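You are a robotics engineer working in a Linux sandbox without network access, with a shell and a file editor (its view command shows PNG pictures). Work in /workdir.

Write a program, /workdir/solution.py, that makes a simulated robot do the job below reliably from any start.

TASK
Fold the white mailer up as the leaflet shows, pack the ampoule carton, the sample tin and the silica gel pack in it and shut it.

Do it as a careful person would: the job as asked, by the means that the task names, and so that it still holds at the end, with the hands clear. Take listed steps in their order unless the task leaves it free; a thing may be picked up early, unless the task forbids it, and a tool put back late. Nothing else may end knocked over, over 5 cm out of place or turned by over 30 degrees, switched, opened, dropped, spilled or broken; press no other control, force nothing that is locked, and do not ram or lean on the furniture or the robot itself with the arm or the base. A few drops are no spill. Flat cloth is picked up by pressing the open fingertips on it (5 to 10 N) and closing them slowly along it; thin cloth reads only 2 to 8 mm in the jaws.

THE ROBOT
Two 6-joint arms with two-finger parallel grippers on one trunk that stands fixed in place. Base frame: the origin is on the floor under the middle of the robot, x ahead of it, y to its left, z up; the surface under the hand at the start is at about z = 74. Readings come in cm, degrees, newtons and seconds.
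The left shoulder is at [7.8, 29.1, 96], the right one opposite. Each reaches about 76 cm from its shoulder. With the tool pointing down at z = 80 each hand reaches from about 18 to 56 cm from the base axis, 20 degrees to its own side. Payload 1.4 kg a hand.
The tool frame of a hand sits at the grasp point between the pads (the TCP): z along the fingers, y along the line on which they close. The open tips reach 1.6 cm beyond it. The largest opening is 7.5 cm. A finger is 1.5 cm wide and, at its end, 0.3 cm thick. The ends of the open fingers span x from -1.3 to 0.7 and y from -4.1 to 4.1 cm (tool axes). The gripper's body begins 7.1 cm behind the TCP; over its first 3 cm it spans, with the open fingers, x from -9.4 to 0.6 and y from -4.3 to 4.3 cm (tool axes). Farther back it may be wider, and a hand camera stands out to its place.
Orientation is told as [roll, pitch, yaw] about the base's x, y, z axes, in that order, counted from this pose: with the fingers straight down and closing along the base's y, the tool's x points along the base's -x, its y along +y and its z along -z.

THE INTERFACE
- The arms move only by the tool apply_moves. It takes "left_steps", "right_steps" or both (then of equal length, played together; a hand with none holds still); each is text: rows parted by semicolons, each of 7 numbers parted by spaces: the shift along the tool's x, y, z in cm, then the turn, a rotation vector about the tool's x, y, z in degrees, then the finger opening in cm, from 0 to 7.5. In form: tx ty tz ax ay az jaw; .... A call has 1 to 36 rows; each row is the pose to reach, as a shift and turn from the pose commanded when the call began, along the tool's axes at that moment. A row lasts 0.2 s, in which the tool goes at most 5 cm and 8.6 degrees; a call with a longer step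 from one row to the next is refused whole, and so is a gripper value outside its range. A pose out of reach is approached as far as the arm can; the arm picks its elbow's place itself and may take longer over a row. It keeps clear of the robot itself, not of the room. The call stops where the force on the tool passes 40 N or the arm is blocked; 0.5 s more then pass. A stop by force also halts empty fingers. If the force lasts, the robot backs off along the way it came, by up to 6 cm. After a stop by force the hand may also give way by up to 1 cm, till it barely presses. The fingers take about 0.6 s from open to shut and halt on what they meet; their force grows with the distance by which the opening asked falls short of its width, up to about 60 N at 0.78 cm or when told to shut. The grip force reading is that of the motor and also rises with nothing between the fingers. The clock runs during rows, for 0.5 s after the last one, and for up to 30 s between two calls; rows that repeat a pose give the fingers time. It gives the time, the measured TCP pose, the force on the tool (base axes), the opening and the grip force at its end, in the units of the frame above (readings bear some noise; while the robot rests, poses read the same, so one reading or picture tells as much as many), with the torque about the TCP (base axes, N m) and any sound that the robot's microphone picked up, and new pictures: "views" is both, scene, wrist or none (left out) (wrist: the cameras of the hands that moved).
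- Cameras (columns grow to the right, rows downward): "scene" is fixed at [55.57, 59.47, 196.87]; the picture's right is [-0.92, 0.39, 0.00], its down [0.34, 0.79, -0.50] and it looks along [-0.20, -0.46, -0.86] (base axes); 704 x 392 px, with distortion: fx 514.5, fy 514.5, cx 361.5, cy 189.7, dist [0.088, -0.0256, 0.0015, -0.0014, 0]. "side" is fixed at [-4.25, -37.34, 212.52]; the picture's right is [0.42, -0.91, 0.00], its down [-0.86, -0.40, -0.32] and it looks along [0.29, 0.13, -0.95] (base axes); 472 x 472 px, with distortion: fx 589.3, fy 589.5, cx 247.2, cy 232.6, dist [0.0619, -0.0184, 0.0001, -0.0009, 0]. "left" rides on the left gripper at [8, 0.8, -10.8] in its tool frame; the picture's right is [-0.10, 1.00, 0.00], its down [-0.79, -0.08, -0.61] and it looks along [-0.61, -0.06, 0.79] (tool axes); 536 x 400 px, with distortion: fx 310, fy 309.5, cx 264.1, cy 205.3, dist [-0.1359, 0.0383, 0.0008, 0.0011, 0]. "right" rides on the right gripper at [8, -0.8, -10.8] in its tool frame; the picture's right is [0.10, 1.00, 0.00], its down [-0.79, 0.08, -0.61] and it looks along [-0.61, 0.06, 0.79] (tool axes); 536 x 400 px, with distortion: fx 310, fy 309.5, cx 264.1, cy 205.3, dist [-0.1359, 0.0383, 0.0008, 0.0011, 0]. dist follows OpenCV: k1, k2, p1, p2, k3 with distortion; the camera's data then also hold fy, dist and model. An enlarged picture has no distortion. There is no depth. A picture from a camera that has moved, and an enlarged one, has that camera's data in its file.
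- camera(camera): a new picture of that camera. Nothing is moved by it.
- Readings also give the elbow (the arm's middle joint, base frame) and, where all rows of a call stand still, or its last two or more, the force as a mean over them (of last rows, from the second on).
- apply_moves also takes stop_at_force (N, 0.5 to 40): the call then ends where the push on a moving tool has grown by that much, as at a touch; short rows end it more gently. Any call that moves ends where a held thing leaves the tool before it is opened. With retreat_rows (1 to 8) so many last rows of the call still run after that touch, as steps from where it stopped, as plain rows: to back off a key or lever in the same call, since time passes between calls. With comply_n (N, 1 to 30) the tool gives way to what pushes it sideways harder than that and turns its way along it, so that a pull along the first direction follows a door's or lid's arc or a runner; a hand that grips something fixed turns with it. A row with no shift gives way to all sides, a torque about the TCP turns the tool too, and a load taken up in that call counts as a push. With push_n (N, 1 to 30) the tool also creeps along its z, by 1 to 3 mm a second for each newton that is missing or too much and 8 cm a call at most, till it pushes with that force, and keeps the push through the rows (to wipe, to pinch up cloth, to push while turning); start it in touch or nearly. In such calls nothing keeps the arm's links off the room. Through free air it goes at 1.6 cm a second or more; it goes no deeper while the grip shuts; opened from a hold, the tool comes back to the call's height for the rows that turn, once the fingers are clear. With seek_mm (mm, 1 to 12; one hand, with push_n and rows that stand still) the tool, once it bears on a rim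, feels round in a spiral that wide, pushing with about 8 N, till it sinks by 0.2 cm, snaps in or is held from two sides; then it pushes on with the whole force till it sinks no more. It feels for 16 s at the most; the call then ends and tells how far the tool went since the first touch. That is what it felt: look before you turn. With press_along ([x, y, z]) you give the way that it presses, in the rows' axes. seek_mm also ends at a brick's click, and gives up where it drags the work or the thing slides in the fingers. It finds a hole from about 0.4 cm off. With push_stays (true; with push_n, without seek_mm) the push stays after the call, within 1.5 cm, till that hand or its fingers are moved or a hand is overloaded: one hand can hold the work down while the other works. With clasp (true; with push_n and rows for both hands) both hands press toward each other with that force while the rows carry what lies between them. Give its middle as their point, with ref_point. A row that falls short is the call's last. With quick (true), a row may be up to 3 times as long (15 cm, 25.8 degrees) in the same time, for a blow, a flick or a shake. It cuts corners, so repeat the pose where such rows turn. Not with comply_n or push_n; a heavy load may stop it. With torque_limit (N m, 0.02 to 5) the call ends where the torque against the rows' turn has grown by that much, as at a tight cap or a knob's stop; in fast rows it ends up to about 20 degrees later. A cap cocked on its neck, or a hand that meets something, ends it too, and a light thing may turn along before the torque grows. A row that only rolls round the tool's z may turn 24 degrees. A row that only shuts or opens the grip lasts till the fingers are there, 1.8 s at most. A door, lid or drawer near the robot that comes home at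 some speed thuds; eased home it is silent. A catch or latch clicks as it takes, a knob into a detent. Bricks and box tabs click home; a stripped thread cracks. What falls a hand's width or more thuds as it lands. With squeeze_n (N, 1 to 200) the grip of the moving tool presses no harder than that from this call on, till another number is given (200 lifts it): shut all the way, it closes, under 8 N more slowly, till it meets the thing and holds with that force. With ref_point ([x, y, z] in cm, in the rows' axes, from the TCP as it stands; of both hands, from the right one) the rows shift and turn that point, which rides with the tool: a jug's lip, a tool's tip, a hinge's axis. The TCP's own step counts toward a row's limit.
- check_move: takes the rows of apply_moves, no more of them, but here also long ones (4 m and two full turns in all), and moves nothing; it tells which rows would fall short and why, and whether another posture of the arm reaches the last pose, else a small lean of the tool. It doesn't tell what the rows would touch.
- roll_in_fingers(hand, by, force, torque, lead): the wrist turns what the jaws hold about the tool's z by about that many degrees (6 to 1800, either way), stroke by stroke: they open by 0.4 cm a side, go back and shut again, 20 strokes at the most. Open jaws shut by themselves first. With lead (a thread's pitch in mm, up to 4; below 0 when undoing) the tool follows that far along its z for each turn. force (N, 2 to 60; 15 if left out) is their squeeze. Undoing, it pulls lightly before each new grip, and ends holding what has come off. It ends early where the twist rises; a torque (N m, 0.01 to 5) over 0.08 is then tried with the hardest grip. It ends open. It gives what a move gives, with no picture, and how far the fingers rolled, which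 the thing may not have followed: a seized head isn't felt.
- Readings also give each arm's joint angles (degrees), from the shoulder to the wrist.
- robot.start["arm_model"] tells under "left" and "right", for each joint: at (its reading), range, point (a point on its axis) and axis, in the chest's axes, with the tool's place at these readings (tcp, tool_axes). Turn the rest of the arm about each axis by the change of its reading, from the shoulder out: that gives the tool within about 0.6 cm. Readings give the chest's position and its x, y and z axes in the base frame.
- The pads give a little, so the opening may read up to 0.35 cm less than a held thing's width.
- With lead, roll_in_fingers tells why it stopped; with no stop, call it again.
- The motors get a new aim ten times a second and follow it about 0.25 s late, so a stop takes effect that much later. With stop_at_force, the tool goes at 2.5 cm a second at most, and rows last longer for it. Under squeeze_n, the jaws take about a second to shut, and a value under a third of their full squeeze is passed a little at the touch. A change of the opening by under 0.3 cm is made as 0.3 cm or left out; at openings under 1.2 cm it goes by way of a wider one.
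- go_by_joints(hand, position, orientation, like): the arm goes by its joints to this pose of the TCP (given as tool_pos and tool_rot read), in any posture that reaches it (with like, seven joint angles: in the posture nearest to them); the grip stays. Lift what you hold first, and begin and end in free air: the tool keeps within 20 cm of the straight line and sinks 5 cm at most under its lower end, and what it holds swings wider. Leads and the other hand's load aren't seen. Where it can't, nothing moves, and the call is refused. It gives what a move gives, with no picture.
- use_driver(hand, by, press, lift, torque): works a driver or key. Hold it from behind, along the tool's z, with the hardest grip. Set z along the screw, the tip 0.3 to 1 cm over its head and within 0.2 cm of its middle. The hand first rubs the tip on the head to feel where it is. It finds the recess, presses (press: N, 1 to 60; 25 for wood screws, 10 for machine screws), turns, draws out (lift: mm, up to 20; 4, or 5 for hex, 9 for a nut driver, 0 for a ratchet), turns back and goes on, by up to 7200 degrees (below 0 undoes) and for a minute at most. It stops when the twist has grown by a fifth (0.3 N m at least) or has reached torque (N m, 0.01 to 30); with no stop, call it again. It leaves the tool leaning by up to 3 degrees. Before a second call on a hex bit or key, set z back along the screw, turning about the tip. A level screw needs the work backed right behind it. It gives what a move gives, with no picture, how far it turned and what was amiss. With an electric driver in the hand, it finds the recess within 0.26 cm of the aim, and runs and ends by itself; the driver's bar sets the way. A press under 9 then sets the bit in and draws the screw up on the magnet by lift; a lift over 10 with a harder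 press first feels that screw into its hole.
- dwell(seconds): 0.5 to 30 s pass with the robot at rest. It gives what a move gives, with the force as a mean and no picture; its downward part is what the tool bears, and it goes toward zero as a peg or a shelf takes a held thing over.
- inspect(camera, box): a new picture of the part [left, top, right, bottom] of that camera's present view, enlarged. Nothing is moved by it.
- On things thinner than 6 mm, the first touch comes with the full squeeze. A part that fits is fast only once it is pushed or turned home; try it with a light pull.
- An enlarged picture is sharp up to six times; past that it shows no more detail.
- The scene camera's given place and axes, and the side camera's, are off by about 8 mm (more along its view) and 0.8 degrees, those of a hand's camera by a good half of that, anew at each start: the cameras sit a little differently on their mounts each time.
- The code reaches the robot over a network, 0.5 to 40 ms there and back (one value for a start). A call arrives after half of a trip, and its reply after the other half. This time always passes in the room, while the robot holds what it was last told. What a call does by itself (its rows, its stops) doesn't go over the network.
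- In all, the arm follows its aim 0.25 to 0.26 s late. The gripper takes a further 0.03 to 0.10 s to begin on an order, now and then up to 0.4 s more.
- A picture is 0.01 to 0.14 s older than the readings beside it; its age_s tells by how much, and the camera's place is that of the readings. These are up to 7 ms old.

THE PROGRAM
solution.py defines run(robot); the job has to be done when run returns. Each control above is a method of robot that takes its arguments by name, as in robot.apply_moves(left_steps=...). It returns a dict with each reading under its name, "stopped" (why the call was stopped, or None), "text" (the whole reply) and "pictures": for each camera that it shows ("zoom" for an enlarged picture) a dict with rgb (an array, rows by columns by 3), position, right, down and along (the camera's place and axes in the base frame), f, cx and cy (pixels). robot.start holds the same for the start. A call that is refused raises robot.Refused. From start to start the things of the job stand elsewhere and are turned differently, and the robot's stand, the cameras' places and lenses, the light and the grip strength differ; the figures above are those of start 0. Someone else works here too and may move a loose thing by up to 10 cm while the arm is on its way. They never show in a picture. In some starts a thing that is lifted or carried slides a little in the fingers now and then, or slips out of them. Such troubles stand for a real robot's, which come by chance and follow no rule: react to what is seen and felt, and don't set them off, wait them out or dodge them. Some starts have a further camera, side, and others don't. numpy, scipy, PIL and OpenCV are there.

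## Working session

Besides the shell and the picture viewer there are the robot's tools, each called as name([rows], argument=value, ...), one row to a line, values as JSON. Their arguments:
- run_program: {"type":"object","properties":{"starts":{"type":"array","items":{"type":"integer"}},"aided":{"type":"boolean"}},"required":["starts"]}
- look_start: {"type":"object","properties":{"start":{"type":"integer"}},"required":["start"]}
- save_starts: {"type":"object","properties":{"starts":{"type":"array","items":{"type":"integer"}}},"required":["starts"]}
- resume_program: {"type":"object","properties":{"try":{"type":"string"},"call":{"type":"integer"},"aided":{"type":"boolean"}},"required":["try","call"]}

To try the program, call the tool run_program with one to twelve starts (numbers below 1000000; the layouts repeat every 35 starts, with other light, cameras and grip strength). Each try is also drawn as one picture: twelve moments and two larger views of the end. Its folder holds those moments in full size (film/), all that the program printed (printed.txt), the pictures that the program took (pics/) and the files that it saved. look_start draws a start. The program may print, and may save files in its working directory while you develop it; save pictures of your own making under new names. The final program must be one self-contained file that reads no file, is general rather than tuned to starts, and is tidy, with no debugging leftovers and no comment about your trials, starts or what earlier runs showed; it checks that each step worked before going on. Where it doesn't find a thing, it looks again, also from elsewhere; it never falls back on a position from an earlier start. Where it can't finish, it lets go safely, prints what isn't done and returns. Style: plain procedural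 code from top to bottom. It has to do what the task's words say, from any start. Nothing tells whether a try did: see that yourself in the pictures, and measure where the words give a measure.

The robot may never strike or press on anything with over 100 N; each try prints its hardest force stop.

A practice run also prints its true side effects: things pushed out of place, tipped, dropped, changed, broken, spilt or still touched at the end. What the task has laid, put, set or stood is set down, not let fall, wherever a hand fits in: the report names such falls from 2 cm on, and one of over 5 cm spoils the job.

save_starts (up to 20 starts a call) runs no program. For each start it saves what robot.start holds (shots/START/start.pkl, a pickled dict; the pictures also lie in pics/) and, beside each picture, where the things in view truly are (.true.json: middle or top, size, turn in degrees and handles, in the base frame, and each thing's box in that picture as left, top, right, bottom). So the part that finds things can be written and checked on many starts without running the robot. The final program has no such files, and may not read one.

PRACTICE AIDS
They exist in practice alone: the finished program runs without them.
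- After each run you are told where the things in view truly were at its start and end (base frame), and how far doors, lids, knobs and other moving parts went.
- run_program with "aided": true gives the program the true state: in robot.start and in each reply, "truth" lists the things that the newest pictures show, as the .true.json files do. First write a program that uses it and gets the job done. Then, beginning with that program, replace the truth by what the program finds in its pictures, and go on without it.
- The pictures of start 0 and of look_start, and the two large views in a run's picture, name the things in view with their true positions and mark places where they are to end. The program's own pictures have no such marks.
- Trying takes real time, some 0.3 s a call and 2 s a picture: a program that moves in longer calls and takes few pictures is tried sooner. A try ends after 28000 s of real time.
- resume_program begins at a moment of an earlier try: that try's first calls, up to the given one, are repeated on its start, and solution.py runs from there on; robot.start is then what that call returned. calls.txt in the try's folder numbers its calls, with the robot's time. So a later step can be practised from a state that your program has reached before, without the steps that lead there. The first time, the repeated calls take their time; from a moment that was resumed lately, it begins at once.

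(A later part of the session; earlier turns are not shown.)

```bash
cd /workdir && ls && wc -l src/*.py exp/*.py
```

```text
build.py
exp
pics
runs
shots
solution.py
src
start0
tmp
tools
  195 src/arm.py
  119 src/calib.py
   48 src/head.py
   59 src/model.py
   79 src/vision.py
   23 exp/cal.py
  515 exp/common.py
   11 exp/e1.py
   17 exp/e2.py
   15 exp/e3.py
   16 exp/e4.py
   13 exp/e5.py
    8 exp/e6.py
   19 exp/e7.py
   12 exp/e8.py
   22 exp/f1.py
   17 exp/f2.py
   27 exp/f3.py
   38 exp/g1.py
   43 exp/g2.py
   17 exp/g3.py
    8 exp/g4.py
   12 exp/g5.py
   13 exp/h1.py
    8 exp/h2.py
    6 exp/h3.py
   15 exp/h4.py
    3 exp/h5.py
    7 exp/h6.py
   35 exp/k1.py
 1420 total
```

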